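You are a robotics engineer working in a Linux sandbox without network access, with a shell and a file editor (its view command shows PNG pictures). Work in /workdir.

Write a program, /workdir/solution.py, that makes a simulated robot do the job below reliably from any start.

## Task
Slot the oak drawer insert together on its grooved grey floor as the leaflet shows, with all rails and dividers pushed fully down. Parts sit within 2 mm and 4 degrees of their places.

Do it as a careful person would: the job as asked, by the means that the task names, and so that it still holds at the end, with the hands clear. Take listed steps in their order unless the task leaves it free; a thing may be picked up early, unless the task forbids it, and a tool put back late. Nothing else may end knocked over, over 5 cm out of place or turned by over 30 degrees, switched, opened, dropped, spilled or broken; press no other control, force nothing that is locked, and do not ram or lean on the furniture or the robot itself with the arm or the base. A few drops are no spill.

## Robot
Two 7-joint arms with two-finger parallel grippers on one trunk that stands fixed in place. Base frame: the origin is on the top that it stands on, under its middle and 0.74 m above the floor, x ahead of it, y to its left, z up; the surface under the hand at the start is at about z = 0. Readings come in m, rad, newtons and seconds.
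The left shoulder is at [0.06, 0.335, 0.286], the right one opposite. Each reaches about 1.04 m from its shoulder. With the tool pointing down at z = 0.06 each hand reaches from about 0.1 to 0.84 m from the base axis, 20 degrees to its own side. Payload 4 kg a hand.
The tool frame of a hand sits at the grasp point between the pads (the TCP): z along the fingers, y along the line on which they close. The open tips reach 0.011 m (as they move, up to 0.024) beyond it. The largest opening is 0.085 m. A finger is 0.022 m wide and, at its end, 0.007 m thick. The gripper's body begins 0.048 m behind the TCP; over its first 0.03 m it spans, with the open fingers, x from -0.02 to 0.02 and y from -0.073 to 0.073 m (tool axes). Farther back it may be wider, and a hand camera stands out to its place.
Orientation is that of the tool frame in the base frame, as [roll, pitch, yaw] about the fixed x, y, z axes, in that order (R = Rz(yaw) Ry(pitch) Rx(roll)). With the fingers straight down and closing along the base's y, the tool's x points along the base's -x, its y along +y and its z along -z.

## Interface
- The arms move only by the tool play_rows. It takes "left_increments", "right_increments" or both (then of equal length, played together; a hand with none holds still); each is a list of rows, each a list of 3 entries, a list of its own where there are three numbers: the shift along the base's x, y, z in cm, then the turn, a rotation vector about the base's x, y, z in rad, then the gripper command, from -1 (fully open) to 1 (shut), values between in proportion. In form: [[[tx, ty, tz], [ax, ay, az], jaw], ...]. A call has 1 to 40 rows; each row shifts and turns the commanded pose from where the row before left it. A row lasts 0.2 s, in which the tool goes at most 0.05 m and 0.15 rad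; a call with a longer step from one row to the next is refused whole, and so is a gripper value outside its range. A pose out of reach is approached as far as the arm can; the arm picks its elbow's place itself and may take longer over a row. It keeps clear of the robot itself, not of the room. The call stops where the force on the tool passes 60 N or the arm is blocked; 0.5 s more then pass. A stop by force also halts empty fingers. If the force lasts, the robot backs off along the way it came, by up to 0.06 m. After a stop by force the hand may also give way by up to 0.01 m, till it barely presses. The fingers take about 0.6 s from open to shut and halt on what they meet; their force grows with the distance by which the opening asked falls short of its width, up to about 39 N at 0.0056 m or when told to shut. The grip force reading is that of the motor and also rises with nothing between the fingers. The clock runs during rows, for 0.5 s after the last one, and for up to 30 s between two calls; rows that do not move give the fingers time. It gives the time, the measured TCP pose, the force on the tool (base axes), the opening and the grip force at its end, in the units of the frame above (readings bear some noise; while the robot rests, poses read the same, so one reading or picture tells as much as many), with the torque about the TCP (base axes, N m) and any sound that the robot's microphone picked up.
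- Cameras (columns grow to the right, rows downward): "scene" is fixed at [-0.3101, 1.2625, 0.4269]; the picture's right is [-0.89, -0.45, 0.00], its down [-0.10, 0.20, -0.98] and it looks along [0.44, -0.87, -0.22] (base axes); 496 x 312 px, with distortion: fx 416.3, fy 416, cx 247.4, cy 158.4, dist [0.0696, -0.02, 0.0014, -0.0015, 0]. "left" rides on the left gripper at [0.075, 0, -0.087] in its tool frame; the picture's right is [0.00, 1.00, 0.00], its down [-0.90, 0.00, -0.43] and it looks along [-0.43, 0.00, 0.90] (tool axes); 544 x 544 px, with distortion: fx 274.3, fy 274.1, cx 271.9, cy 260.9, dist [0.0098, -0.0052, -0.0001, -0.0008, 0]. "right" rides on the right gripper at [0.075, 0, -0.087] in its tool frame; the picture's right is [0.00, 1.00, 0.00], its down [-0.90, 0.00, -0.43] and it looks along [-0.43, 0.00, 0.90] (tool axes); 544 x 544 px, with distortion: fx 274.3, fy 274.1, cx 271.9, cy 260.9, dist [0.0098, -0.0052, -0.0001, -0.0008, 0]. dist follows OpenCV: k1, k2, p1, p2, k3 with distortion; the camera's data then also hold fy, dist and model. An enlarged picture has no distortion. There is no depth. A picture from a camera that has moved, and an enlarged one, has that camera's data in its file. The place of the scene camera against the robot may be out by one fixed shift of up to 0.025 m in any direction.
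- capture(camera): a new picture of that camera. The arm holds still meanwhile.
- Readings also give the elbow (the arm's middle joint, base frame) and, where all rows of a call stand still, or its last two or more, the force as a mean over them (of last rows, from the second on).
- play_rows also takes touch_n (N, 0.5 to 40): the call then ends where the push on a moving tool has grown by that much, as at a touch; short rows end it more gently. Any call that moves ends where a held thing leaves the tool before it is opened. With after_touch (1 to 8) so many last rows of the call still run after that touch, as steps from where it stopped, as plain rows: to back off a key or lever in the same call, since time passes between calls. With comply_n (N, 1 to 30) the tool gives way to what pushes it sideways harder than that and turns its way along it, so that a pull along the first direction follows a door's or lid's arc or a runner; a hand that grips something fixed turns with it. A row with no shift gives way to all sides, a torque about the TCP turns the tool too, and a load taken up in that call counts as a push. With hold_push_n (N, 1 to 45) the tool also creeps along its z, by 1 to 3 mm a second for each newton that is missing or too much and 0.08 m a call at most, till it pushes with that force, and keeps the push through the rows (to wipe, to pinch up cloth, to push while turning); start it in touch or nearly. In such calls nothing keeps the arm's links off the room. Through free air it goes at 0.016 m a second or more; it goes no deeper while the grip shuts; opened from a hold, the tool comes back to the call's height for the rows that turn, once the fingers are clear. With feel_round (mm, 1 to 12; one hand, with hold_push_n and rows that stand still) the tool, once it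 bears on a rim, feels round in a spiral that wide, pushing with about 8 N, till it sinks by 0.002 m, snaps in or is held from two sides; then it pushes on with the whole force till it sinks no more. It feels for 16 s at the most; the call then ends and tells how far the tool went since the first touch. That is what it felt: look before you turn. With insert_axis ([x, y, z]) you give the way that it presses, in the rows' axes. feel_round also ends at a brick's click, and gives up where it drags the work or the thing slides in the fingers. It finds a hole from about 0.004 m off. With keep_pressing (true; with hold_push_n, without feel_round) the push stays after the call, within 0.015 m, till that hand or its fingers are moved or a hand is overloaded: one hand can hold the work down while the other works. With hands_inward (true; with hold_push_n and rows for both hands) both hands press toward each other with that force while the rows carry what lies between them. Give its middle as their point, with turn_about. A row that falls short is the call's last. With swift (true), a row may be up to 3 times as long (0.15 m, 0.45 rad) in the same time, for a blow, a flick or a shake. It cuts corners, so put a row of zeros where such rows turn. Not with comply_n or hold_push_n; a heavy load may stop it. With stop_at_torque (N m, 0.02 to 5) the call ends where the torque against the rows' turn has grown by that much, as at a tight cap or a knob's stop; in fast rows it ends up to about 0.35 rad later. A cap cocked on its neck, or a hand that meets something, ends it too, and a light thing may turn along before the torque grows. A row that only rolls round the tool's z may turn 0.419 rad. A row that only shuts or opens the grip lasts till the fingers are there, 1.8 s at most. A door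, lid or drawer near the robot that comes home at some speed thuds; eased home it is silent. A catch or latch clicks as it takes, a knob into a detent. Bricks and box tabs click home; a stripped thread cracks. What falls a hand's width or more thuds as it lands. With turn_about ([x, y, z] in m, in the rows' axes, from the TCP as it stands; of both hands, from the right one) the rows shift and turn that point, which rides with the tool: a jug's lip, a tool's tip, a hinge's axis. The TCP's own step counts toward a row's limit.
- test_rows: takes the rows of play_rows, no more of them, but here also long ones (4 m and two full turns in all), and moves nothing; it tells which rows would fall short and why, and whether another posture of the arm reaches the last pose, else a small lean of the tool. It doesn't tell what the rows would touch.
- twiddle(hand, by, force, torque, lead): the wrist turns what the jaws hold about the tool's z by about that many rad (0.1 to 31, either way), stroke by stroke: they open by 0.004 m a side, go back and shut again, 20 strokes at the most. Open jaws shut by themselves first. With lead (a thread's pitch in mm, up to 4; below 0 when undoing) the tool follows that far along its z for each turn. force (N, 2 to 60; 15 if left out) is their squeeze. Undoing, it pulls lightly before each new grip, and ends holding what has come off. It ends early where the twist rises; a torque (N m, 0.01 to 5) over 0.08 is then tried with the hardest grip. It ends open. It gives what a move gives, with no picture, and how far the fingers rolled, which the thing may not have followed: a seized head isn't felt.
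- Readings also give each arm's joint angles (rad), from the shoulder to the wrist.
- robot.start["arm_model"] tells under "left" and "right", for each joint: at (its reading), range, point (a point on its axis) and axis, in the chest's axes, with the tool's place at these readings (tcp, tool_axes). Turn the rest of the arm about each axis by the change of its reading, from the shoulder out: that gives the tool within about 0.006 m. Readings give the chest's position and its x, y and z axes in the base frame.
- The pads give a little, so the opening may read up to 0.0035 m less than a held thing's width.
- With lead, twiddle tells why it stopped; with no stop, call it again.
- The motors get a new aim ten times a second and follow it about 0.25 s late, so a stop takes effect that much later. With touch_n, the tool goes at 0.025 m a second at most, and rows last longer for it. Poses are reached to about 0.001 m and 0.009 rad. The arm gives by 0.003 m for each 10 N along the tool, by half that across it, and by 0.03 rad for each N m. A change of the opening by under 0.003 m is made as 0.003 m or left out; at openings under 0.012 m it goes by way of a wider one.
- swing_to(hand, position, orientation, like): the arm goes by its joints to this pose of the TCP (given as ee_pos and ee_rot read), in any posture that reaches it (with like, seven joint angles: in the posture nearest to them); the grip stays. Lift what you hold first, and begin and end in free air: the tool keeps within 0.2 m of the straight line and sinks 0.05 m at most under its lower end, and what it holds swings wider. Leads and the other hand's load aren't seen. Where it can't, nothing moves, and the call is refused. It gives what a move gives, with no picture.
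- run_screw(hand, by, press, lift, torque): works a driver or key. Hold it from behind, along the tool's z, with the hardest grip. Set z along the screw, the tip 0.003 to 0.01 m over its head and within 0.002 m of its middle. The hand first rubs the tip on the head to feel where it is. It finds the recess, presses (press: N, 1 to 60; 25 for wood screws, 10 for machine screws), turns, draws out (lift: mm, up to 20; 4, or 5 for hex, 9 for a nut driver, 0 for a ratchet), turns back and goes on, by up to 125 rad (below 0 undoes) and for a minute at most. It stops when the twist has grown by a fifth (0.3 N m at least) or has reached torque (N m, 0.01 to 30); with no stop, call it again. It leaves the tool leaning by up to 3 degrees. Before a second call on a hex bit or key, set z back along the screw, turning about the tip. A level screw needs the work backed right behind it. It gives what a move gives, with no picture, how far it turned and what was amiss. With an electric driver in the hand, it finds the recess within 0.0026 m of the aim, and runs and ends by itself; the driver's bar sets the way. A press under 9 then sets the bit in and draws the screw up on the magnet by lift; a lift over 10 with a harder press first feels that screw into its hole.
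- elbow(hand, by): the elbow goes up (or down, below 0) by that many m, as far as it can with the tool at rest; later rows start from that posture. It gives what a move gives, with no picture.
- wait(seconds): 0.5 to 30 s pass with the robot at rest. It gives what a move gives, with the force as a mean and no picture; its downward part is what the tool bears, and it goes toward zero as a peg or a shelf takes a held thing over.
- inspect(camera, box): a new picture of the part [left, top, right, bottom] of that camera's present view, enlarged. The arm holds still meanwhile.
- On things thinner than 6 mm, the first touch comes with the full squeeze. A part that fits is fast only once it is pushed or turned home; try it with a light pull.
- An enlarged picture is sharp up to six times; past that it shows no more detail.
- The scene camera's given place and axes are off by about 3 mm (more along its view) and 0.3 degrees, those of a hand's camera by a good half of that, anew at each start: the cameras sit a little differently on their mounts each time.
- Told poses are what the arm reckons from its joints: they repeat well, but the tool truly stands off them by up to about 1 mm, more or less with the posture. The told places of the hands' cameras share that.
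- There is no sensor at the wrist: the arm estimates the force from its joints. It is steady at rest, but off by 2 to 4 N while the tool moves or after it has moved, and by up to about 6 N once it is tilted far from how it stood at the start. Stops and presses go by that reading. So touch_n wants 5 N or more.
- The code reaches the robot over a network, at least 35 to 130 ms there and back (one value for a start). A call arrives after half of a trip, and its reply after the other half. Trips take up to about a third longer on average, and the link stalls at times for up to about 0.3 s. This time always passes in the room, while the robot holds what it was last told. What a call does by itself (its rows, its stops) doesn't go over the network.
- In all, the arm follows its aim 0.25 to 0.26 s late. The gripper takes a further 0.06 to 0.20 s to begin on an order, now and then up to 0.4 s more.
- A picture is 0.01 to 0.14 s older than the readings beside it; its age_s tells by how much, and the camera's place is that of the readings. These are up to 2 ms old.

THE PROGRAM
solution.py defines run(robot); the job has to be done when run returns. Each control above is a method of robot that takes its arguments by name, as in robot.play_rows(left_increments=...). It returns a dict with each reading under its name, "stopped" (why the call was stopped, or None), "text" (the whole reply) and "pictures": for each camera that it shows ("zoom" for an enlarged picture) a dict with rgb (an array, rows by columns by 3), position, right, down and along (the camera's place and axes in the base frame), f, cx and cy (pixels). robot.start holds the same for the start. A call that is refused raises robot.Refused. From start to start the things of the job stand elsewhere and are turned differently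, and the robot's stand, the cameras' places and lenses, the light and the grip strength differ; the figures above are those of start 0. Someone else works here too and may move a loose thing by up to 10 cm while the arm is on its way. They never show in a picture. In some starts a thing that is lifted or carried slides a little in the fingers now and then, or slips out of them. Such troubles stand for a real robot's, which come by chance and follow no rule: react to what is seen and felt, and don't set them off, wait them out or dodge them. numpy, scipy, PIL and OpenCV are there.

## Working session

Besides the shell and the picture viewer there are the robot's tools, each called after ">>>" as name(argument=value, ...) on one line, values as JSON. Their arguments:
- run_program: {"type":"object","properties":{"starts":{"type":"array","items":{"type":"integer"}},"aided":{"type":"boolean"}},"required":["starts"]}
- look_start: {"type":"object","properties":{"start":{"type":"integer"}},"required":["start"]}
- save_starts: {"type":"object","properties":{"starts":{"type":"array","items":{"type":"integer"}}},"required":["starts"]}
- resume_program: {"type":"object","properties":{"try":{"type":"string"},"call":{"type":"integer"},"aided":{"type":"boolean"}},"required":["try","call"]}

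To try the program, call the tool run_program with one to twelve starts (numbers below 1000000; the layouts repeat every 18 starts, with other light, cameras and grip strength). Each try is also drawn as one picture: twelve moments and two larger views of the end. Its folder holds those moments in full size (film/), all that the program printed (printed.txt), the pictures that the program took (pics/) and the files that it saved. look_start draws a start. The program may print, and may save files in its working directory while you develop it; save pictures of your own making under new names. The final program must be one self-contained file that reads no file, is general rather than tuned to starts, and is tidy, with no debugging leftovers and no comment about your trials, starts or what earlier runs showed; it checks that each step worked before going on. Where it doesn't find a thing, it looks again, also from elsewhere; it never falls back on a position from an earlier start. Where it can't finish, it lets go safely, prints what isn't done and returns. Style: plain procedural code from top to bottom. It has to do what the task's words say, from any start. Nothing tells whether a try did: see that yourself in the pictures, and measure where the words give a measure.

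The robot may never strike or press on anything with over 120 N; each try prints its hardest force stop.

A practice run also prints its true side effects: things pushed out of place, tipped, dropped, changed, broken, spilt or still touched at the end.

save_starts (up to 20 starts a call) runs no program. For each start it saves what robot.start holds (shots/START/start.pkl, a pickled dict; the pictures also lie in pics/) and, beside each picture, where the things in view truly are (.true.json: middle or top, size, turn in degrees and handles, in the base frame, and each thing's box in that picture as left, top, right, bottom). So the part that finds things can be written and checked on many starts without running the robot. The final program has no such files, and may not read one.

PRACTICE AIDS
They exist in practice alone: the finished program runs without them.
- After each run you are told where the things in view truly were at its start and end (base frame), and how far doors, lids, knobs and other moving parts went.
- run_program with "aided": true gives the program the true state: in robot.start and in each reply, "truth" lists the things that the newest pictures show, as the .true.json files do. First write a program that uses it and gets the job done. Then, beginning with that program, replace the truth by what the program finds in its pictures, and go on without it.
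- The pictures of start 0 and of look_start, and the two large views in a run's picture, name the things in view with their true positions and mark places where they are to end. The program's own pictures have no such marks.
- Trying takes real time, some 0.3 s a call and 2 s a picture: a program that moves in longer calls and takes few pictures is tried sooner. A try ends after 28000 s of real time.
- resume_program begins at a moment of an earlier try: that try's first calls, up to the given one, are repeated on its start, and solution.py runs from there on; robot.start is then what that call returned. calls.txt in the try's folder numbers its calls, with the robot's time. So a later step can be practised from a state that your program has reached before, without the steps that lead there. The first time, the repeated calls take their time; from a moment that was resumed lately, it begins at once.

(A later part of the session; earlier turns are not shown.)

```bash
cd /workdir && cat src/40_view.py src/45_fit.py src/50_find.py
```

```text
# ---------------------------------------------------------------- pictures

def make_view(picture, hand, mount):
    """A picture with its camera's pose, corrected by what is known of the mount."""
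    axes = Rotation.from_matrix(np.array([picture[k] for k in ("right", "down", "along")]).T)
    image = cv2.GaussianBlur(np.float32(picture["rgb"]), (0, 0), 0.8)
    slope = np.linalg.norm(image[:, 1:] - image[:, :-1], axis=2) / (image[:, 1:].mean(2) + 60)
    return {"frame": pose(picture["position"], axes.as_matrix()) @ mount, "hand": hand,
            "f": picture["f"], "centre": np.array([picture["cx"], picture["cy"]]) - 0.5,
            "image": image, "grain": max(np.median(slope), 0.003), "blocks": []}


def pixels(view, local):
    return local[..., :2] / np.maximum(local[..., 2:], 0.02) * view["f"] + view["centre"]


def in_picture(view, spots, border=3):
    return ((spots > border) & (spots < len(view["image"]) - 1 - border)).all(-1)


def heading(local, along):
    """Direction in the picture of edges given in camera axes; its length is their foreshortening."""
    return along[..., :2] - local[..., :2] * along[..., 2:] / np.maximum(local[..., 2:], 0.02)


def rays(view, spots):
    local = np.concatenate([(spots - view["centre"]) / view["f"], np.ones_like(spots[..., :1])], -1)
    return local @ view["frame"][:3, :3].T


def on_level(view, spots, height):
    ray, eye = rays(view, spots), view["frame"][:3, 3]
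    return eye + ray * ((height - eye[2]) / np.minimum(ray[..., 2], -0.05))[..., None]


def pierced(boxes, eye, points):
    """Whether the straight line from the eye to each point passes through one of the boxes."""
    way = points - eye
    cuts = (boxes - eye) / np.where(np.abs(way) < 1e-9, 1e-9, way)[:, None, None]
    enter, leave = cuts.min(2).max(2), cuts.max(2).min(2)
    return ((enter < leave) & (enter < 1) & (leave > 0)).any(1)


def hidden(view, points, things):
    """Which points lie behind one of the things or behind the robot's hand."""
    out = np.zeros(len(points), bool)
    for thing in things + view["blocks"]:
        back, shape = inverse(thing["frame"]), thing["shape"]
        eye, local = carry(back, view["frame"][:3, 3]), carry(back, points)
        near = np.flatnonzero(~out & pierced(shape["bounds"][None], eye, local))
        if len(near):
            out[near] = pierced(shape["boxes"], eye, local[near])
    return out


def seen_edges(view, thing, others):
    """Indices of the thing's edge pieces that this view shows."""
    edges = thing["shape"]["fine"]
    points = carry(thing["frame"], edges["point"] + 0.0001 * edges["faces"].sum(1))
    local = carry(inverse(view["frame"]), points)
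    index = np.flatnonzero(in_picture(view, pixels(view, local), 6) & (local[:, 2] > 0.03))
    return index[~hidden(view, points[index], [thing] + without(others, thing))]


def edge_maps(view):
    """For each of 12 directions, how near each pixel is to an edge that runs that way."""
    if "maps" in view:
        return view["maps"]
    image = view["image"]
    light = cv2.blur(image.mean(2), (5, 5)) + 60
    u, v = np.meshgrid(np.arange(-7, 8.0), np.arange(-7, 8.0))
    angles = np.arange(12) * np.pi / 12
    power = []
    for angle in angles:
        along, across = u * np.cos(angle) + v * np.sin(angle), v * np.cos(angle) - u * np.sin(angle)
        kernel = across * np.exp(-along ** 2 / 14 - across ** 2 / 1.3)
        slope = cv2.filter2D(image, -1, kernel / (kernel * across).sum())
        power.append(np.sqrt(cv2.transform(slope * slope, np.ones((1, 3)))) / light)
    power = np.array(power)
    way, best = power.argmax(0), power.max(0)
    u, v = np.meshgrid(*[np.arange(len(image), dtype=np.float32)] * 2)
    du, dv = np.float32(-np.sin(angles))[way], np.float32(np.cos(angles))[way]
    crest = np.all([best >= cv2.remap(best, u + s * du, v + s * dv, cv2.INTER_LINEAR)
                    for s in (-1, 1)], 0)
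    ridge = crest * best ** 2 / (best ** 2 + (2.5 * view["grain"]) ** 2)
    maps = []
    for k in range(12):
        layer = np.uint8(255 * ridge * np.array([1, 0.8] + [0] * 9 + [0.8])[(way - k) % 12])
        spread = layer
        for size, share in ((3, 0.9), (5, 0.55), (7, 0.2)):
            disc = cv2.getStructuringElement(cv2.MORPH_ELLIPSE, (size, size))
            spread = np.maximum(spread, np.uint8(cv2.dilate(layer, disc) * share))
        maps.append(spread)
    view["maps"] = np.array(maps)
    return view["maps"]


def edge_evidence(view, local, along):
    """How well edge pieces (camera axes) lie on edges of the picture, and how much each counts."""
    spots, way = pixels(view, local), heading(local, along)
    layer = np.rint(np.arctan2(way[..., 1], way[..., 0]) * (12 / np.pi)).astype(np.int32) % 12
    weight = in_picture(view, spots) * np.minimum(np.hypot(way[..., 0], way[..., 1]), 1)
    spots = np.clip(spots + 0.5, 0, len(view["image"]) - 1).astype(np.int32)
    return edge_maps(view)[layer, spots[..., 1], spots[..., 0]] / np.float32(255), weight


def edge_offsets(view, spots, way, reach):
    """Distance across each edge piece to the likeliest edge in the picture, and its clearness."""
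    steps = np.arange(-np.ceil(2 * reach) - 2, np.ceil(2 * reach) + 3)
    across = way[:, ::-1] * [-1, 1]
    grid = (spots[:, None, None] + steps[:, None] * across[:, None, None]
            + np.array([-2.4, -1.2, 0, 1.2, 2.4])[:, None, None] * way[:, None, None])
    grid = np.float32(grid.reshape(len(spots), -1, 2))
    colours = cv2.remap(view["image"], grid, None, cv2.INTER_LINEAR, borderMode=cv2.BORDER_REPLICATE)
    colours = colours.reshape(len(spots), 5, -1, 3).mean(1)
    slope = np.linalg.norm(colours[:, 2:] - colours[:, :-2], axis=2) / 2
    before, here, after = slope[:, :-2], slope[:, 1:-1], slope[:, 2:]
    crest = (here > before) & (here >= after)
    place = steps[2:-2] + (after - before) / np.maximum(2 * (2 * here - before - after), 1e-6) * crest
    contrast = crest * here / (colours[:, 2:-2].mean(2) + 60) / (2.5 * view["grain"])
    clear = contrast ** 2 / (contrast ** 2 + 1)
    pick = (clear * contrast ** 0.3 * np.exp(-0.5 * (place / reach) ** 2)).argmax(1)
    rows = np.arange(len(spots))
    return place[rows, pick], clear[rows, pick], across


# ---------------------------------------------------------------- fitting shapes to pictures

def nudge(step):
    return pose(step[:3], step[3:])


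def measure_edges(view, thing, index, reach):
    """Offsets (px) of the picture's edges from the thing's, with their rates of change."""
    edges = thing["shape"]["fine"]
    relative = inverse(view["frame"]) @ thing["frame"]
    local = carry(relative, edges["point"][index])
    way = heading(local, edges["along"][index] @ relative[:3, :3].T)
    offset, clear, across = edge_offsets(view, pixels(view, local), unit(way), reach)
    pull = np.c_[across, -(across * local[:, :2]).sum(1) / local[:, 2]] * view["f"] / local[:, 2:]
    own = pull @ relative[:3, :3]
    return {"offset": offset, "clear": clear,
            "length": edges["length"][index] * np.minimum(np.linalg.norm(way, axis=1), 1),
            "thing": np.c_[own, np.cross(edges["point"][index], own)],
            "view": -np.c_[pull, np.cross(local, pull)]}


def fit(views, things, others=(), reaches=(4, 3, 2, 1.5, 1, 1), slack=None, mounts=None):
    """Moves the things until their edges lie on those in the pictures.

    A thing's "give" (m and rad, own axes) tells how far it may be from where it stands. With
    slack the cameras' poses may give as well, and with mounts the hands' mounts are learnt."""
    scene = list(things) + without(others, *things)
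    gives = [thing["give"] for thing in things]
    gives += [np.full(6, 1e-7) if slack is None else slack] * len(views)
    gives += [np.full(6, 1e-7) if mounts is None else MOUNT_GIVE] * len(HANDS)
    stiffness = 1 / np.concatenate(gives) ** 2
    moved = np.zeros(len(stiffness))
    for turn, reach in enumerate(reaches):
        if turn % 3 == 0:
            shown = [[seen_edges(view, thing, scene) for thing in things] for view in views]
        terms = []
        for (v, view), (t, thing) in itertools.product(enumerate(views), enumerate(things)):
            if len(shown[v][t]):
                found = measure_edges(view, thing, shown[v][t], reach)
                blocks = [t, len(things) + v, len(things) + len(views) + HANDS.index(view["hand"])]
                columns = (6 * np.array(blocks)[:, None] + np.arange(6)).ravel()
                terms.append((found, columns, np.c_[found["thing"], found["view"], found["view"]]))
        step = np.zeros(len(stiffness))
        for _ in range(3):
            normal, right = np.diag(stiffness), -stiffness * moved
            for found, columns, rates in terms:
                miss = (found["offset"] - rates @ step[columns]) / (0.7 * reach)
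                weight = found["clear"] * found["length"] / 0.006 / reach ** 2 / (1 + miss ** 2) ** 2
                normal[np.ix_(columns, columns)] += rates.T @ (rates * weight[:, None])
                right[columns] += rates.T @ (weight * found["offset"])
            step = np.linalg.solve(normal, right)
        moved += step
        steps = step.reshape(-1, 6)
        for thing, change in zip(things, steps):
            thing["frame"] = thing["frame"] @ nudge(change)
        for view, change in zip(views, steps[len(things):]):
            view["frame"] = view["frame"] @ nudge(change + steps[HANDS.index(view["hand"]) - 2])
    if mounts is not None:
        for hand, change in zip(HANDS, moved.reshape(-1, 6)[-2:]):
            mounts[hand] = mounts[hand] @ nudge(change)


def match(views, thing, others=()):
    """The share of the thing's visible edges that the pictures bear out, and their length.

    The share is low if either the lengthwise edges or the other ones are not borne out."""
    good, total = np.zeros(2), np.full(2, 1e-6)
    for view in views:
        index = seen_edges(view, thing, others)
        if len(index):
            found = measure_edges(view, thing, index, 1.2)
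            group = np.int32(thing["shape"]["fine"]["along"][index, 0])
            hit = found["clear"] * np.exp(-0.5 * (found["offset"] / 1.2) ** 2)
            good += np.bincount(group, found["length"] * hit, 2)
            total += np.bincount(group, found["length"], 2)
    share = good.sum() / total.sum()
    return min(share, 0.1 + ((good + 0.02 * share) / (total + 0.02)).min()), total.sum()


# ---------------------------------------------------------------- finding things

def segments(view):
    """Straight edges of a picture as pairs of pixels."""
    if "segments" not in view:
        image = np.log(view["image"] + 25)
        red = cv2.GaussianBlur(image[..., 0] - image[..., 1], (0, 0), 0.8)
        found = [np.zeros((0, 2, 2))]
        for layer in ((image.mean(2) - 3.3) * 110, (red - np.median(red)) * 500 + 110):
            lines = cv2.createLineSegmentDetector(0, 0.8, 0.6, 1.0).detect(
                np.uint8(np.clip(layer, 0, 255)))[0]
            found += [] if lines is None else [lines.reshape(-1, 2, 2)]
        ends = np.concatenate(found)
        view["segments"] = ends[np.linalg.norm(ends[:, 1] - ends[:, 0], axis=1) > 22]
    return view["segments"]


def line_frame(ends):
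    along = unit(ends[1] - ends[0])
    across = unit(np.cross(Z, along))
    return pose(ends.mean(0), np.array([along, across, np.cross(along, across)]).T)


def support(views, edges, frames):
    """For many poses of a shape, the length of edge that the pictures bear out, less the rest."""
    total = np.zeros(len(frames))
    point, along = np.float32(edges["point"]), np.float32(edges["along"])
    heights = (edges["faces"] * edges["point"][:, None]).sum(2)
    for view in views:
        relative = np.float32(inverse(view["frame"]) @ frames)
        turn, shift = relative[:, :3, :3].transpose(0, 2, 1), relative[:, None, :3, 3]
        eye = -(shift @ relative[:, :3, :3])[:, 0]
        facing = [eye @ edges["faces"][:, k].T > heights[:, k] for k in (0, 1)]
        seen = np.where(edges["convex"], facing[0] | facing[1], facing[0] & facing[1])
        evidence, weight = edge_evidence(view, point @ turn + shift, along @ turn)
        total += ((evidence - 0.35) * weight * seen) @ edges["length"]
    return total


def slid(frames, play, step=0.002):
    """The poses shifted along their line's direction by up to the play."""
    slides = np.arange(-round(play / step), round(play / step) + 1) * step
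    shifts = np.tile(np.eye(4), (len(slides), 1, 1, 1))
    shifts[:, 0, 0, 3] = slides
    return (shifts @ frames).reshape(-1, 4, 4)


def facing_views(views, points):
    return [view for view in views
            if in_picture(view, pixels(view, carry(inverse(view["frame"]), points))).any()]


def find_fixture(views, kind, known):
    """The best pose for the floor, a rack or the leaflet, tried along the longest level edges."""
    shape = SHAPES[kind]
    if kind == "leaflet":
        level = 0.003
        sides = [pose(turn=[0, 0, k * np.pi]) @ pose(turn=[-LEAFLET_LEAN, 0, 0]) for k in (0, 1)]
    else:
        level = 2 * shape["half"][2] if kind == "floor" else 0.009
        top = shape["boxes"][:, 1, 2].min() if "rack" in kind else shape["half"][2]
        sides = [pose(turn=[0, 0, flip * np.pi]) @ pose([0, shape["half"][1 - k % 2], -top],
                                                        [0, 0, k * np.pi / 2])
                 for k in range(4) for flip in (0, 1)]
    lines = np.concatenate([on_level(view, segments(view), level) for view in views])
    lines = lines[(lines[..., 0] > 0).all(1) & (np.abs(lines[..., :2]) < 0.8).all((1, 2))]
    if kind == "leaflet":
        lines = lines[np.abs(unit(lines[:, 1] - lines[:, 0])[:, 1]) > 0.8]
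    for thing in known:
        lines = lines[gap_to(thing, lines).max(1) > 0.006]
    lengths = np.linalg.norm(lines[:, 1] - lines[:, 0], axis=1)
    ranked = []
    for ends, length in zip(lines[lengths > 0.07], lengths[lengths > 0.07]):
        piece = {"point": np.outer(np.linspace(-0.45, 0.45, 10) * length, X),
                 "along": np.tile(X, (10, 1)), "faces": np.tile(Z, (10, 2, 1)),
                 "convex": np.ones(10, bool), "length": np.full(10, length / 10)}
        ranked.append((support(views, piece, line_frame(ends)[None])[0], length, line_frame(ends)))
    tried, best = [], (0.0, None)
    for _, length, frame in sorted(ranked, key=lambda entry: -entry[0]):
        back = inverse(frame)
        if any(abs(carry(back, t[:3, 3])[1]) < 0.005 and abs(t[:3, 0] @ frame[:3, 1]) < 0.04
               for t in tried):
            continue
        tried.append(frame)
        frames = frame @ slid(np.array(sides), max(shape["half"][0] - length / 2, 0) + 0.006, 0.004)
        if kind == "leaflet":
            frames = frames[frames[:, 0, 1] > 0]
        scores = support(facing_views(views, frame[None, :3, 3]), shape["coarse"], frames)
        thing = thing_of(kind, frames[scores.argmax()])
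        fit(views, [thing], known, (4, 2, 1))
        share, length = match(views, thing, known)
        if (share - 0.4) * length > best[0] and not any(overlap(thing, other) for other in known):
            best = ((share - 0.4) * length, thing)
        if len(tried) == 12:
            break
    return best[1]


def space_lines(views):
    """Straight edges in space: those of each picture, at the heights that suit the others."""
    heights = np.arange(0.004, 0.11, 0.002)
    shares = np.linspace(0.05, 0.95, 10)
    first, last = (grid.ravel() for grid in np.meshgrid(*[np.arange(len(heights))] * 2))
    levels = np.rint(np.outer(first, 1 - shares) + np.outer(last, shares)).astype(int)
    found = []
    for view in views:
        ends = segments(view)
        spots = ends[:, :1] + shares[:, None] * (ends[:, 1:] - ends[:, :1])
        points = on_level(view, spots[:, :, None], heights)
        along = unit(points[:, -1:] - points[:, :1])
        votes, voters = np.zeros(points.shape[:3]), np.full(points.shape[:3], 1.0)
        for other in views:
            if other is not view:
                evidence, weight = edge_evidence(other, carry(inverse(other["frame"]), points),
                                                 along @ other["frame"][:3, :3])
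                votes, voters = votes + evidence * weight, voters + weight
        length = np.linalg.norm(points[:, -1, 20] - points[:, 0, 20], axis=1) / 0.9
        slope = np.abs(heights[first] - heights[last]) / length[:, None]
        scores = (votes / voters)[:, np.arange(10), levels].mean(2)
        scores -= 0.1 * slope + 0.03 * (slope > 0) + (slope > 0.8)
        for k in np.flatnonzero((length > 0.025) & (length < 0.31)):
            for _ in range(2):
                pick = scores[k].argmax()
                if scores[k, pick] > 0.33:
                    found.append((scores[k, pick] * length[k] ** 0.3,
                                  on_level(view, ends[k], heights[[first[pick], last[pick]]])))
                scores[k, np.abs(first + last - first[pick] - last[pick]) < 8] = 0
    return [ends for _, ends in sorted(found, key=lambda entry: -entry[0])]


def cross_sections(views, frame, length, height):
    """The likeliest ways for a strip to lie with one of its upper edges on a line."""
    rolls = np.arange(0, 2 * np.pi, np.pi / 30)
    frames = np.array([pose(turn=[roll, 0, 0]) @ pose([0, side * 0.006, -height / 2])
                       for side in (1, -1) for roll in rolls])
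    corners = np.array([[0, y, z] for y in (-1, 1) for z in (-1, 1)])
    points = (np.outer(np.linspace(-0.4, 0.4, 6) * length, X)[:, None]
              + corners * [0, 0.006, height / 2]).reshape(-1, 3)
    edges = {"point": points, "along": np.tile(X, (24, 1)), "convex": np.ones(24, bool),
             "faces": np.tile(corners[:, None] * np.array([Y, Z]), (6, 1, 1)), "length": np.ones(24)}
    lowest = ((frame @ frames)[:, 2, :3] @ points.T).min(1) + (frame @ frames)[:, 2, 3]
    frames = frames[(frames[:, 2, 3] < 0) & (lowest > -0.006 - 0.5 * length * abs(frame[2, 0]))]
    if not len(frames):
        return []
    scores = support(views, edges, frame @ frames) + 0.5 * (np.abs(frames[:, 2, 1:3]).max(1) > 0.999)
    best = frames[scores.argmax()]
    far = np.linalg.norm(frames[:, :3, 3] - best[:3, 3], axis=1) > 0.008
    return [best] + ([frames[far][scores[far].argmax()]] if far.any() else [])


FLIPS = {"cross rail": (0, 1), "long rail": (0, 1, 2, 3), "divider": (0, 1)}
HALF_TURNS = np.array([np.diag(d + [1.0]) for d in ([1, 1, 1], [1, -1, -1], [-1, -1, 1], [-1, 1, -1])])


def best_of(views, thing, others, frames, reaches=(2, 1.5, 1)):
    """Fits the thing from each of the poses and keeps the best fit, the first one in doubt."""
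    options = [dict(thing, frame=frame) for frame in frames]
    scores = []
    for option in options:
        fit(views, [option], others, reaches)
        share, length = match(views, option, others)
        scores.append((share - 0.5) * length * (1 if scores else 1.02))
    thing["frame"] = options[int(np.argmax(scores))]["frame"]


def polish(views, thing, others):
    """Settles which way round a part lies, and how it leans where its lower edges are dim."""
    best_of(views, thing, others, [thing["frame"] @ HALF_TURNS[k] for k in FLIPS[thing["kind"]]])
    frame = thing["frame"]
    lean = np.arctan2(frame[2, 1], frame[2, 2])
    ridge = pose(Z * thing["shape"]["half"][2] * np.cos(lean))
    rolls = [np.round(lean / (np.pi / 2)) * np.pi / 2 - lean, 0, -0.07, 0.07]
    best_of(views, thing, others, [frame @ ridge @ pose(turn=roll * X) @ inverse(ridge) for roll in rolls])


def find_parts(views, wanted, known):
    """Looks for the wanted number of each kind of part among the edges nothing else explains."""
    found, tried = [], []
    for ends in space_lines(views):
        if ends[:, 0].mean() < 0:
            continue
        sure = [thing for thing in found if thing["share"] > 0.7]
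        if all(sum(t["kind"] == kind for t in sure) >= count for kind, count in wanted.items()):
            break
        if any(gap_to(thing, ends).max() < 0.004 for thing in known + sure):
            continue
        if any(np.linalg.norm(t - e, axis=1).max() < 0.004 for t in tried for e in (ends, ends[::-1])):
            continue
        tried.append(ends)
        frame, length = line_frame(ends), np.linalg.norm(ends[1] - ends[0])
        watching = facing_views(views, ends)
        guesses = []
        for kind in wanted:
            half = SHAPES[kind]["half"]
            sections = cross_sections(watching, frame, length, 2 * half[2])
            if length < 2 * half[0] + 0.012 and sections:
                frames = np.array([s @ HALF_TURNS[k] for s in sections for k in FLIPS[kind]])
                frames = frame @ slid(frames, max(half[0] - length / 2, 0) + 0.004, 0.003)
                scores = support(watching, SHAPES[kind]["coarse"], frames)
                guesses.append((scores.max(), thing_of(kind, frames[scores.argmax()])))
        for score, thing in guesses:
            if score > 0.012 * len(watching):
                fit(watching, [thing], known + sure, (3, 2, 1.5, 1))
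                thing["share"], shown = match(views, thing, known + sure)
                thing["worth"] = (thing["share"] - 0.5) * shown
                enough = shown > 0.3 * thing["shape"]["fine"]["length"].sum()
                if thing["share"] > 0.6 and enough and outline(thing)[:, 2].min() > -0.004:
                    found = sorted(found + [thing], key=lambda t: -t["worth"])
                    found = [t for k, t in enumerate(found)
                             if not any(overlap(t, other) for other in known + found[:k])]
        if len(tried) > 300:
            break
    chosen = [thing for kind, count in wanted.items()
              for thing in [t for t in found if t["kind"] == kind][:count]]
    for thing in chosen:
        polish(views, thing, known + without(chosen, thing))
    note('tried',len(tried),[(t['kind'][0],round(float(t['share']),2),round(float(t['worth']),2)) for t in found])  # DEV
    return chosen
```

```bash
cd /workdir && cat src/55_insert.py src/60_move.py src/65_survey.py
```

```text
# ---------------------------------------------------------------- the insert

# The leaflet's steps. A place is a kind of part and its middle (mm) in the floor's frame.
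STEPS = [[("cross rail", x, 0) for x in GROOVES],
         [("long rail", 0, 30), ("long rail", 0, -30)],
         [("long rail", 0, 90), ("long rail", 0, -90)],
         [("divider", -70, 60), ("divider", -70, -60)],
         [("divider", -20, 0), ("divider", 80, -60)]]
BEARER = {"cross rail": "floor", "long rail": "cross rail", "divider": "long rail"}
ENTRY = {"cross rail": 0.004, "long rail": 0.045, "divider": 0.045}
TURNINGS = {"cross rail": (0, 2), "long rail": (0,), "divider": (0, 2)}
FIRM = np.array([0.0001] * 3 + [0.0005] * 3)
IN_SLOT = np.array([0.0006, 0.0006, 0.0002, 0.004, 0.001, 0.004])
ON_TRIAL = np.array([0.002, 0.002, 0.004, 0.02, 0.03, 0.01])


def place_pose(place):
    """A seated part's pose in the floor's frame: all top edges lie level with each other."""
    kind, x, y = place
    return pose([x / 1000, y / 1000, 0.051 - SHAPES[kind]["half"][2]],
                Z * (0 if kind == "long rail" else np.pi / 2))


def assembly(cell, give=IN_SLOT):
    """The floor and the parts that have been slotted in, each right at its place."""
    floor = dict(cell["floor"], give=FIRM)
    return [floor] + [dict(thing_of(place[0], floor["frame"] @ place_pose(place)), give=give, place=place)
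                      for place in cell["seated"]]


def scenery(cell):
    return (assembly(cell) if cell["floor"] else []) + cell["loose"] + cell["fixed"]


def landmarks(things):
    """Those of the things whose shapes are known exactly."""
    return [thing for thing in things if thing["kind"] in PARTS + ("floor", "cross rack", "long rack")]


def seat_among(group, place):
    """A place's pose as set by the notches of the fitted rails that are to bear the part."""
    nominal, half = group[0]["frame"] @ place_pose(place), SHAPES[place[0]]["half"]
    spans, shifts = [], []
    for rail in group[1:]:
        relative = inverse(place_pose(place)) @ place_pose(rail["place"])
        crossing = np.array([relative[0, 3], 0, half[2]])
        if rail["kind"] == BEARER[place[0]] and abs(crossing[0]) < half[0]:
            spans.append(crossing[0])
            shifts.append(carry(inverse(nominal) @ rail["frame"] @ inverse(relative), crossing) - crossing)
    if len(spans) < 2:
        return nominal
    along, across, _ = np.transpose(shifts)
    yaw, side = np.polyfit(spans, across, 1)
    return nominal @ pose([along.mean(), side, 0], yaw * Z)


def sits_at(floor, part, place):
    """Whether the part lies within 2 mm of the place and is fully down at both ends."""
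    if part["kind"] != place[0]:
        return False
    nominal, half = floor["frame"] @ place_pose(place), part["shape"]["half"]
    ends = np.array([[-half[0], 0, half[2]], [half[0], 0, half[2]]])
    misses = [carry(inverse(nominal @ HALF_TURNS[k]) @ part["frame"], ends) - ends
              for k in TURNINGS[place[0]]]
    return any(np.linalg.norm(miss.mean(0)) < 0.002 and np.abs(miss).max() < 0.0025 for miss in misses)


def share_of(views, things, others):
    """The share of edges that the pictures bear out, over several things."""
    shares, lengths = np.transpose([match(views, thing, things + others) for thing in things])
    return shares @ lengths / lengths.sum()


# ---------------------------------------------------------------- moving and looking

OPEN_GAP = 0.085
CARRY_HEIGHT = 0.1
CAMERA_ON_TOOL = pose([0.075, 0, -0.087],
                      np.array([[0, 1, 0], [-0.9028, 0, -0.43], [-0.43, 0, 0.9028]]).T)
WHOLE_PICTURE = [0, 0, 544, 544]
ABOVE_FINGERS = [92, 0, 452, 360]
DETOURS = [(0, 0, 0.02), (-0.06, 0, 0.02), (0.05, 0, 0.03), (0, 0, 0.1), (-0.12, 0, 0.08),
           (-0.04, 0, 0.2), (-0.02, 0.1, 0.04), (-0.02, -0.1, 0.04)]
PARKS = {"left": pose([0.25, 0.62, 0.35], np.pi * X), "right": pose([0.25, -0.62, 0.35], np.pi * X)}


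def require(condition, trouble):
    if not condition:
        raise RuntimeError(trouble)


def reading(cell, hand, name):
    return np.array(cell["now"][f"{hand}_{name}"])


def tool_pose(cell, hand):
    turn = Rotation.from_euler("xyz", reading(cell, hand, "ee_rot"))
    return pose(reading(cell, hand, "ee_pos"), turn.as_matrix())


def bodies_at(cell, hand, tool):
    """The hand and what it holds, with the tool at a pose."""
    held = [cell["held"][hand]] if hand in cell["held"] else []
    return ([hand_at(tool, reading(cell, hand, "finger_gap").item())]
            + [dict(part, frame=tool @ part["grip"]) for part in held])


def bodies_now(cell, hand):
    return bodies_at(cell, hand, tool_pose(cell, hand))


def rows_through(start, poses, jaw, stride):
    rows = []
    for goal in poses:
        shift, turn = goal[:3, 3] - start[:3, 3], turn_between(start, goal)
        count = int(max(np.linalg.norm(shift) / stride, np.linalg.norm(turn) / 0.14)) + 1
        rows += [[(100 * shift / count).tolist(), (turn / count).tolist(), jaw]] * count
        start = goal
    return rows


def record(cell, reply):
    """Takes in the readings after a move, and checks that nothing has been lost."""
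    cell["now"].update(reply)
    if reply["stopped"]:  # DEV
        note("   stopped", reply["stopped"][:170])  # DEV
    for hand, part in list(cell["held"].items()):
        part["frame"] = tool_pose(cell, hand) @ part["grip"]
        if reading(cell, hand, "finger_gap") < part["width"] - 0.005:
            del cell["held"][hand]
            raise RuntimeError(f"a {part['kind']} slipped out of the fingers")


def play(cell, hand, rows, **options):
    for first in range(0, len(rows), 40):
        record(cell, cell["robot"].play_rows(**{hand + "_increments": rows[first:first + 40]}, **options))
        if cell["now"]["stopped"]:
            break


def move(cell, hand, poses, stride=0.046, **options):
    play(cell, hand, rows_through(tool_pose(cell, hand), poses, cell["jaw"][hand], stride), **options)


def set_gap(cell, hand, gap):
    cell["jaw"][hand] = float(np.clip(1 - 2 * gap / OPEN_GAP, -1, 1))
    play(cell, hand, [[[0, 0, 0], [0, 0, 0], cell["jaw"][hand]]] * 3)


def rise(cell, hand, height=CARRY_HEIGHT):
    """Lifts straight up until the hand and its load are all above the height."""
    lift = height - min(outline(body)[:, 2].min() for body in bodies_now(cell, hand))
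    if lift > 0.005:
        move(cell, hand, [raised(tool_pose(cell, hand), lift)], stride=0.015)


def room_for(body, things, enough=-1.0):
    """The least distance from a body to the table and the things; gives up below enough."""
    points = outline(body)
    least = points[:, 2].min()
    low, high = points.min(0) - 0.03, points.max(0) + 0.03
    for thing in things:
        if least < enough:
            break
        corners = carry(thing["frame"], np.array(list(itertools.product(*thing["shape"]["bounds"].T))))
        if (corners.max(0) > low).all() and (corners.min(0) < high).all():
            least = min(least, clearance(body, thing))
    return least


def is_clear(bodies, things, margin=0.012):
    return all(room_for(body, things, margin) >= margin for body in bodies)


def leg_is_clear(cell, hand, start, end, things):
    """Whether a swing from one posture to another stays near the straight line and hits nothing."""
    tools = chain(cell["arms"][hand], np.linspace(start, end, 60))[0]
    points = tools[:, :3, 3]
    if (np.linalg.norm(points - np.linspace(points[0], points[-1], 60), axis=1).max() > 0.15
            or points[:, 2].min() < points[[0, -1], 2].min() - 0.035):
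        return False
    effort = np.cumsum([max(a / 0.03, b / 0.125) for a, b in map(apart, tools, tools[1:])])
    return all(is_clear(bodies_at(cell, hand, tool), things)
               for tool in tools[1:][np.diff(effort // 1, prepend=0) > 0])


def route(cell, hand, goal, things=None):
    """The tool poses and postures to swing through on the shortest free way to the goal, or None."""
    arm, start = cell["arms"][hand], tool_pose(cell, hand)
    present, final = reading(cell, hand, "joint angles"), postures(arm, [goal])[0][0]
    line = chain(arm, np.linspace(present, final, 5))[0]
    line[:, 2, 3] = np.linspace(start[2, 3], goal[2, 3], 5)
    tools = [start, goal, backed(start, 0.1), backed(goal, 0.1)]
    tools += [pose(shift) @ tool for shift in DETOURS for tool in line]
    joints, room = postures(arm, tools)
    joints[0] = present
    things = things or scenery(cell) + bodies_now(cell, OTHER[hand])
    unreached = {k for k in range(1, len(tools))
                 if room[k] > 0 and is_clear(bodies_at(cell, hand, tools[k]), things)}
    efforts = np.linalg.norm(joints[:, None] - joints, axis=2) + 0.5 * (1 - np.eye(len(tools)))
    ways = sorted((efforts[0, k] + efforts[k, 1], efforts[0, k], (0, k)) for k in unreached)
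    for _ in range(120 if 1 in unreached else 0):
        ways = [entry for entry in ways if entry[2][-1] in unreached]
        if not ways:
            break
        _, effort, way = ways.pop(0)
        if leg_is_clear(cell, hand, joints[way[-2]], joints[way[-1]], things):
            if way[-1] == 1:
                return [(tools[k], joints[k]) for k in way[1:]]
            unreached.remove(way[-1])
            spent = effort + efforts[way[-1]]
            ways = sorted(ways + [(spent[k] + efforts[k, 1], spent[k], (*way, k)) for k in unreached])
    return None


def is_at(cell, hand, goal, distance=0.006, angle=0.04):
    return np.less(apart(tool_pose(cell, hand), goal), [distance, angle]).all()


def travel(cell, hand, goal):
    """Takes the hand through free air to a pose, with the elbow up."""
    if is_at(cell, hand, goal):
        return
    way = route(cell, hand, goal)
    require(way, f"no free way for the {hand} hand")
    for tool, joints in way:
        angles = Rotation.from_matrix(tool[:3, :3]).as_euler("xyz")
        record(cell, cell["robot"].swing_to(hand=hand, position=tool[:3, 3].tolist(),
                                            orientation=angles.tolist(), like=joints.tolist()))
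        note("   travel", hand, tool[:3, 3], np.round(apart(tool_pose(cell, hand), tool), 4), (reading(cell, hand, "joint angles") - joints).round(1), cell["now"]["time"])  # DEV
        require(is_at(cell, hand, tool), f"the {hand} hand did not get where it should")


def park(cell, hand):
    travel(cell, hand, PARKS[hand])


def look(cell, hand, box=WHOLE_PICTURE):
    picture = cell["robot"].inspect(camera=hand, box=box)["pictures"]["zoom"]
    view = make_view(picture, hand, cell["mounts"][hand])
    view["told"] = view["frame"]
    own, other = bodies_now(cell, hand)[0], bodies_now(cell, OTHER[hand])[0]
    without_camera = dict(own["shape"], boxes=own["shape"]["boxes"][:-2])
    view["blocks"] = [dict(own, shape=without_camera), other]
    return view


def as_told(view):
    """Turns poses fitted to a view into those that the arm which took it has to go to."""
    return view["told"] @ inverse(view["frame"])


def camera_stand(eye, target, bearing):
    """The tool pose that shows the target in the part of the picture above the fingers."""
    along = unit(np.array(target, float) - eye)
    right = unit(np.cross(along, [np.cos(bearing), np.sin(bearing), 0]))
    camera = pose(eye, np.array([right, np.cross(along, right), along]).T)
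    return camera @ pose(turn=-0.38 * X) @ inverse(CAMERA_ON_TOOL)


# ---------------------------------------------------------------- surveying the table

# For each hand: where its camera stands, what it looks at, and how it is turned.
SURVEY = {
    "right": [((0.46, 0.02), (0.30, 0.04), 0.6), ((0.46, -0.11), (0.38, -0.22), 0.0),
              ((0.22, -0.08), (0.24, -0.16), 1.2), ((0.24, -0.44), (0.27, -0.27), -0.3),
              ((0.49, -0.44), (0.41, -0.29), -1.2), ((0.40, -0.26), (0.42, -0.27), 0.0)],
    "left": [((0.24, 0.14), (0.30, 0.08), -1.2), ((0.50, 0.24), (0.38, 0.38), 0.0),
             ((0.26, 0.30), (0.36, 0.40), -0.5), ((0.26, 0.58), (0.38, 0.45), 0.3),
             ((0.49, 0.54), (0.42, 0.45), 1.2), ((0.40, 0.42), (0.40, 0.42), 0.0)]}
SURVEY_SHIFTS = [(0, 0), (0.03, 0.05), (0.02, -0.05)]
TRUNK = thing_of("trunk", np.eye(4))


def look_from(cell, hand, stands):
    """A picture from the first of the stands that the hand can get to, as a list of one or none."""
    for stand, room in zip(stands, postures(cell["arms"][hand], stands)[1]):
        if room > 0.05 and is_clear(bodies_at(cell, hand, stand), scenery(cell)) and route(cell, hand, stand):
            travel(cell, hand, stand)
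            return [look(cell, hand, ABOVE_FINGERS)]
    note("   no stand", hand)  # DEV
    return []


def survey_views(cell):
    shifts = np.roll(SURVEY_SHIFTS, -cell["surveys"], 0)
    cell["surveys"] += 1
    views = []
    for hand, stands in SURVEY.items():
        park(cell, OTHER[hand])
        for eye, target, bearing in stands:
            views += look_from(cell, hand, [camera_stand([*eye + shift, 0.46], [*target, 0.02], bearing)
                                            for shift in shifts])
    return views


def find_floor(cell, views):
    """Finds the floor where it was last seen or else anywhere, with the parts that it bears."""
    before = cell["floor"]
    if before:
        fit(views, [before], assembly(cell)[1:], (3, 2, 1))
        if match(views, before, assembly(cell)[1:])[0] > 0.6:
            return
    floor = find_fixture(views, "floor", [])
    require(floor, "the floor is not in sight")
    if cell["seated"] and floor["frame"][:3, 0] @ before["frame"][:3, 0] < 0:
        floor["frame"] = floor["frame"] @ HALF_TURNS[2]
    cell["floor"] = floor


def find_fixtures(cell, views):
    """Finds the racks and the leaflet, and learns from them how the cameras sit on the hands."""
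    group, racks = assembly(cell), []
    group[0]["give"] = LEVEL
    for kind in ("cross rack", "long rack"):
        racks += filter(None, [find_fixture(views, kind, group + racks)])
    reaches = (3, 2, 1.5, 1) if cell["seated"] else (8, 8, 6, 6, 4, 4, 3, 2, 1.5, 1)
    fit(views, group + racks, (), reaches, VIEW_GIVE, cell["mounts"])
    cell["floor"], cell["fixed"] = group[0], [TRUNK] + racks
    leaflet = find_fixture(views, "leaflet", group + racks)
    if leaflet:
        upright = leaflet["frame"] @ pose(turn=LEAFLET_LEAN * X)
        cell["fixed"] += [leaflet, thing_of("stand", leaflet["frame"]), thing_of("wall", upright)]
    return len(racks) == 2 and bool(leaflet)


def find_loose(cell, views):
    """Finds the parts that are not slotted in; tells whether all of them are accounted for."""
    group = assembly(cell)
    for part in group[1:]:
        share, length = match(views, part, group)
        if share < 0.4 and length > 0.1:
            del cell["seated"][part["place"]]
    places = [place for step in STEPS for place in step if place not in cell["seated"]]
    wanted = {kind: count for kind in PARTS if (count := sum(p[0] == kind for p in places))}
    known = assembly(cell) + cell["fixed"]
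    found = find_parts(views, wanted, known)
    fit(views, found + landmarks(known), known, (2, 1.5, 1), VIEW_GIVE, cell["mounts"])
    cell["loose"] = found
    for part, place in itertools.product(found, places):
        if sits_at(cell["floor"], part, place):
            cell["loose"], cell["seated"][place] = without(cell["loose"], part), False
    for thing in scenery(cell):  # DEV
        note(show(thing), np.round(match(views, thing, scenery(cell)), 2))  # DEV
    return len(found) == len(places)


def survey(cell):
    """Finds everything anew, with a second round of pictures if something is missing."""
    views = []
    for _ in range(2):
        views += survey_views(cell)
        find_floor(cell, views)
        if all([find_fixtures(cell, views), find_loose(cell, views)]):
            break


def check_seats(cell):
    """Measures the newly slotted parts from three sides; one that is not down is loose again."""
    hand = "left" if is_at(cell, "right", PARKS["right"]) else "right"
    park(cell, OTHER[hand])
    middle, views = cell["floor"]["frame"][:3, 3], []
    for side in (-1.6, 0, 1.6):
        eyes = [middle + [0.17 * np.cos(side + turn), 0.17 * np.sin(side + turn), 0.33]
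                for turn in (0, -0.5, 0.5)]
        stands = np.array([camera_stand(eye, middle, bearing)
                           for eye in eyes for bearing in (0, -0.8, 0.8)])
        views += look_from(cell, hand, stands[np.argsort(arm_cost(cell, hand, stands), kind="stable")])
    require(len(views) > 1, "the insert could not be looked at")
    others = cell["loose"] + cell["fixed"]
    group = assembly(cell)
    fit(views, group, others, (4, 3, 2), AIM_GIVE)
    for part in group[1:]:
        part["give"] = ON_TRIAL
    fit(views, group, others, (4, 3, 2, 1.5, 1, 1), VIEW_GIVE)
    require(match(views, group[0], group + others)[0] > 0.5, "the floor has been moved")
    for part in group[1:]:
        place = part["place"]
        share = match(views, part, group + others)[0]
        note("   seat", place, diff(part["frame"], group[0]["frame"] @ place_pose(place)), round(share, 2), sits_at(group[0], part, place))  # DEV
        if share < 0.45:
            del cell["seated"][place]
            raise RuntimeError(f"a {part['kind']} is not at its place")
        if sits_at(group[0], part, place):
            cell["seated"][place] = True
        elif not cell["seated"][place]:
            del cell["seated"][place]
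            cell["loose"].append(thing_of(part["kind"], part["frame"]))
```

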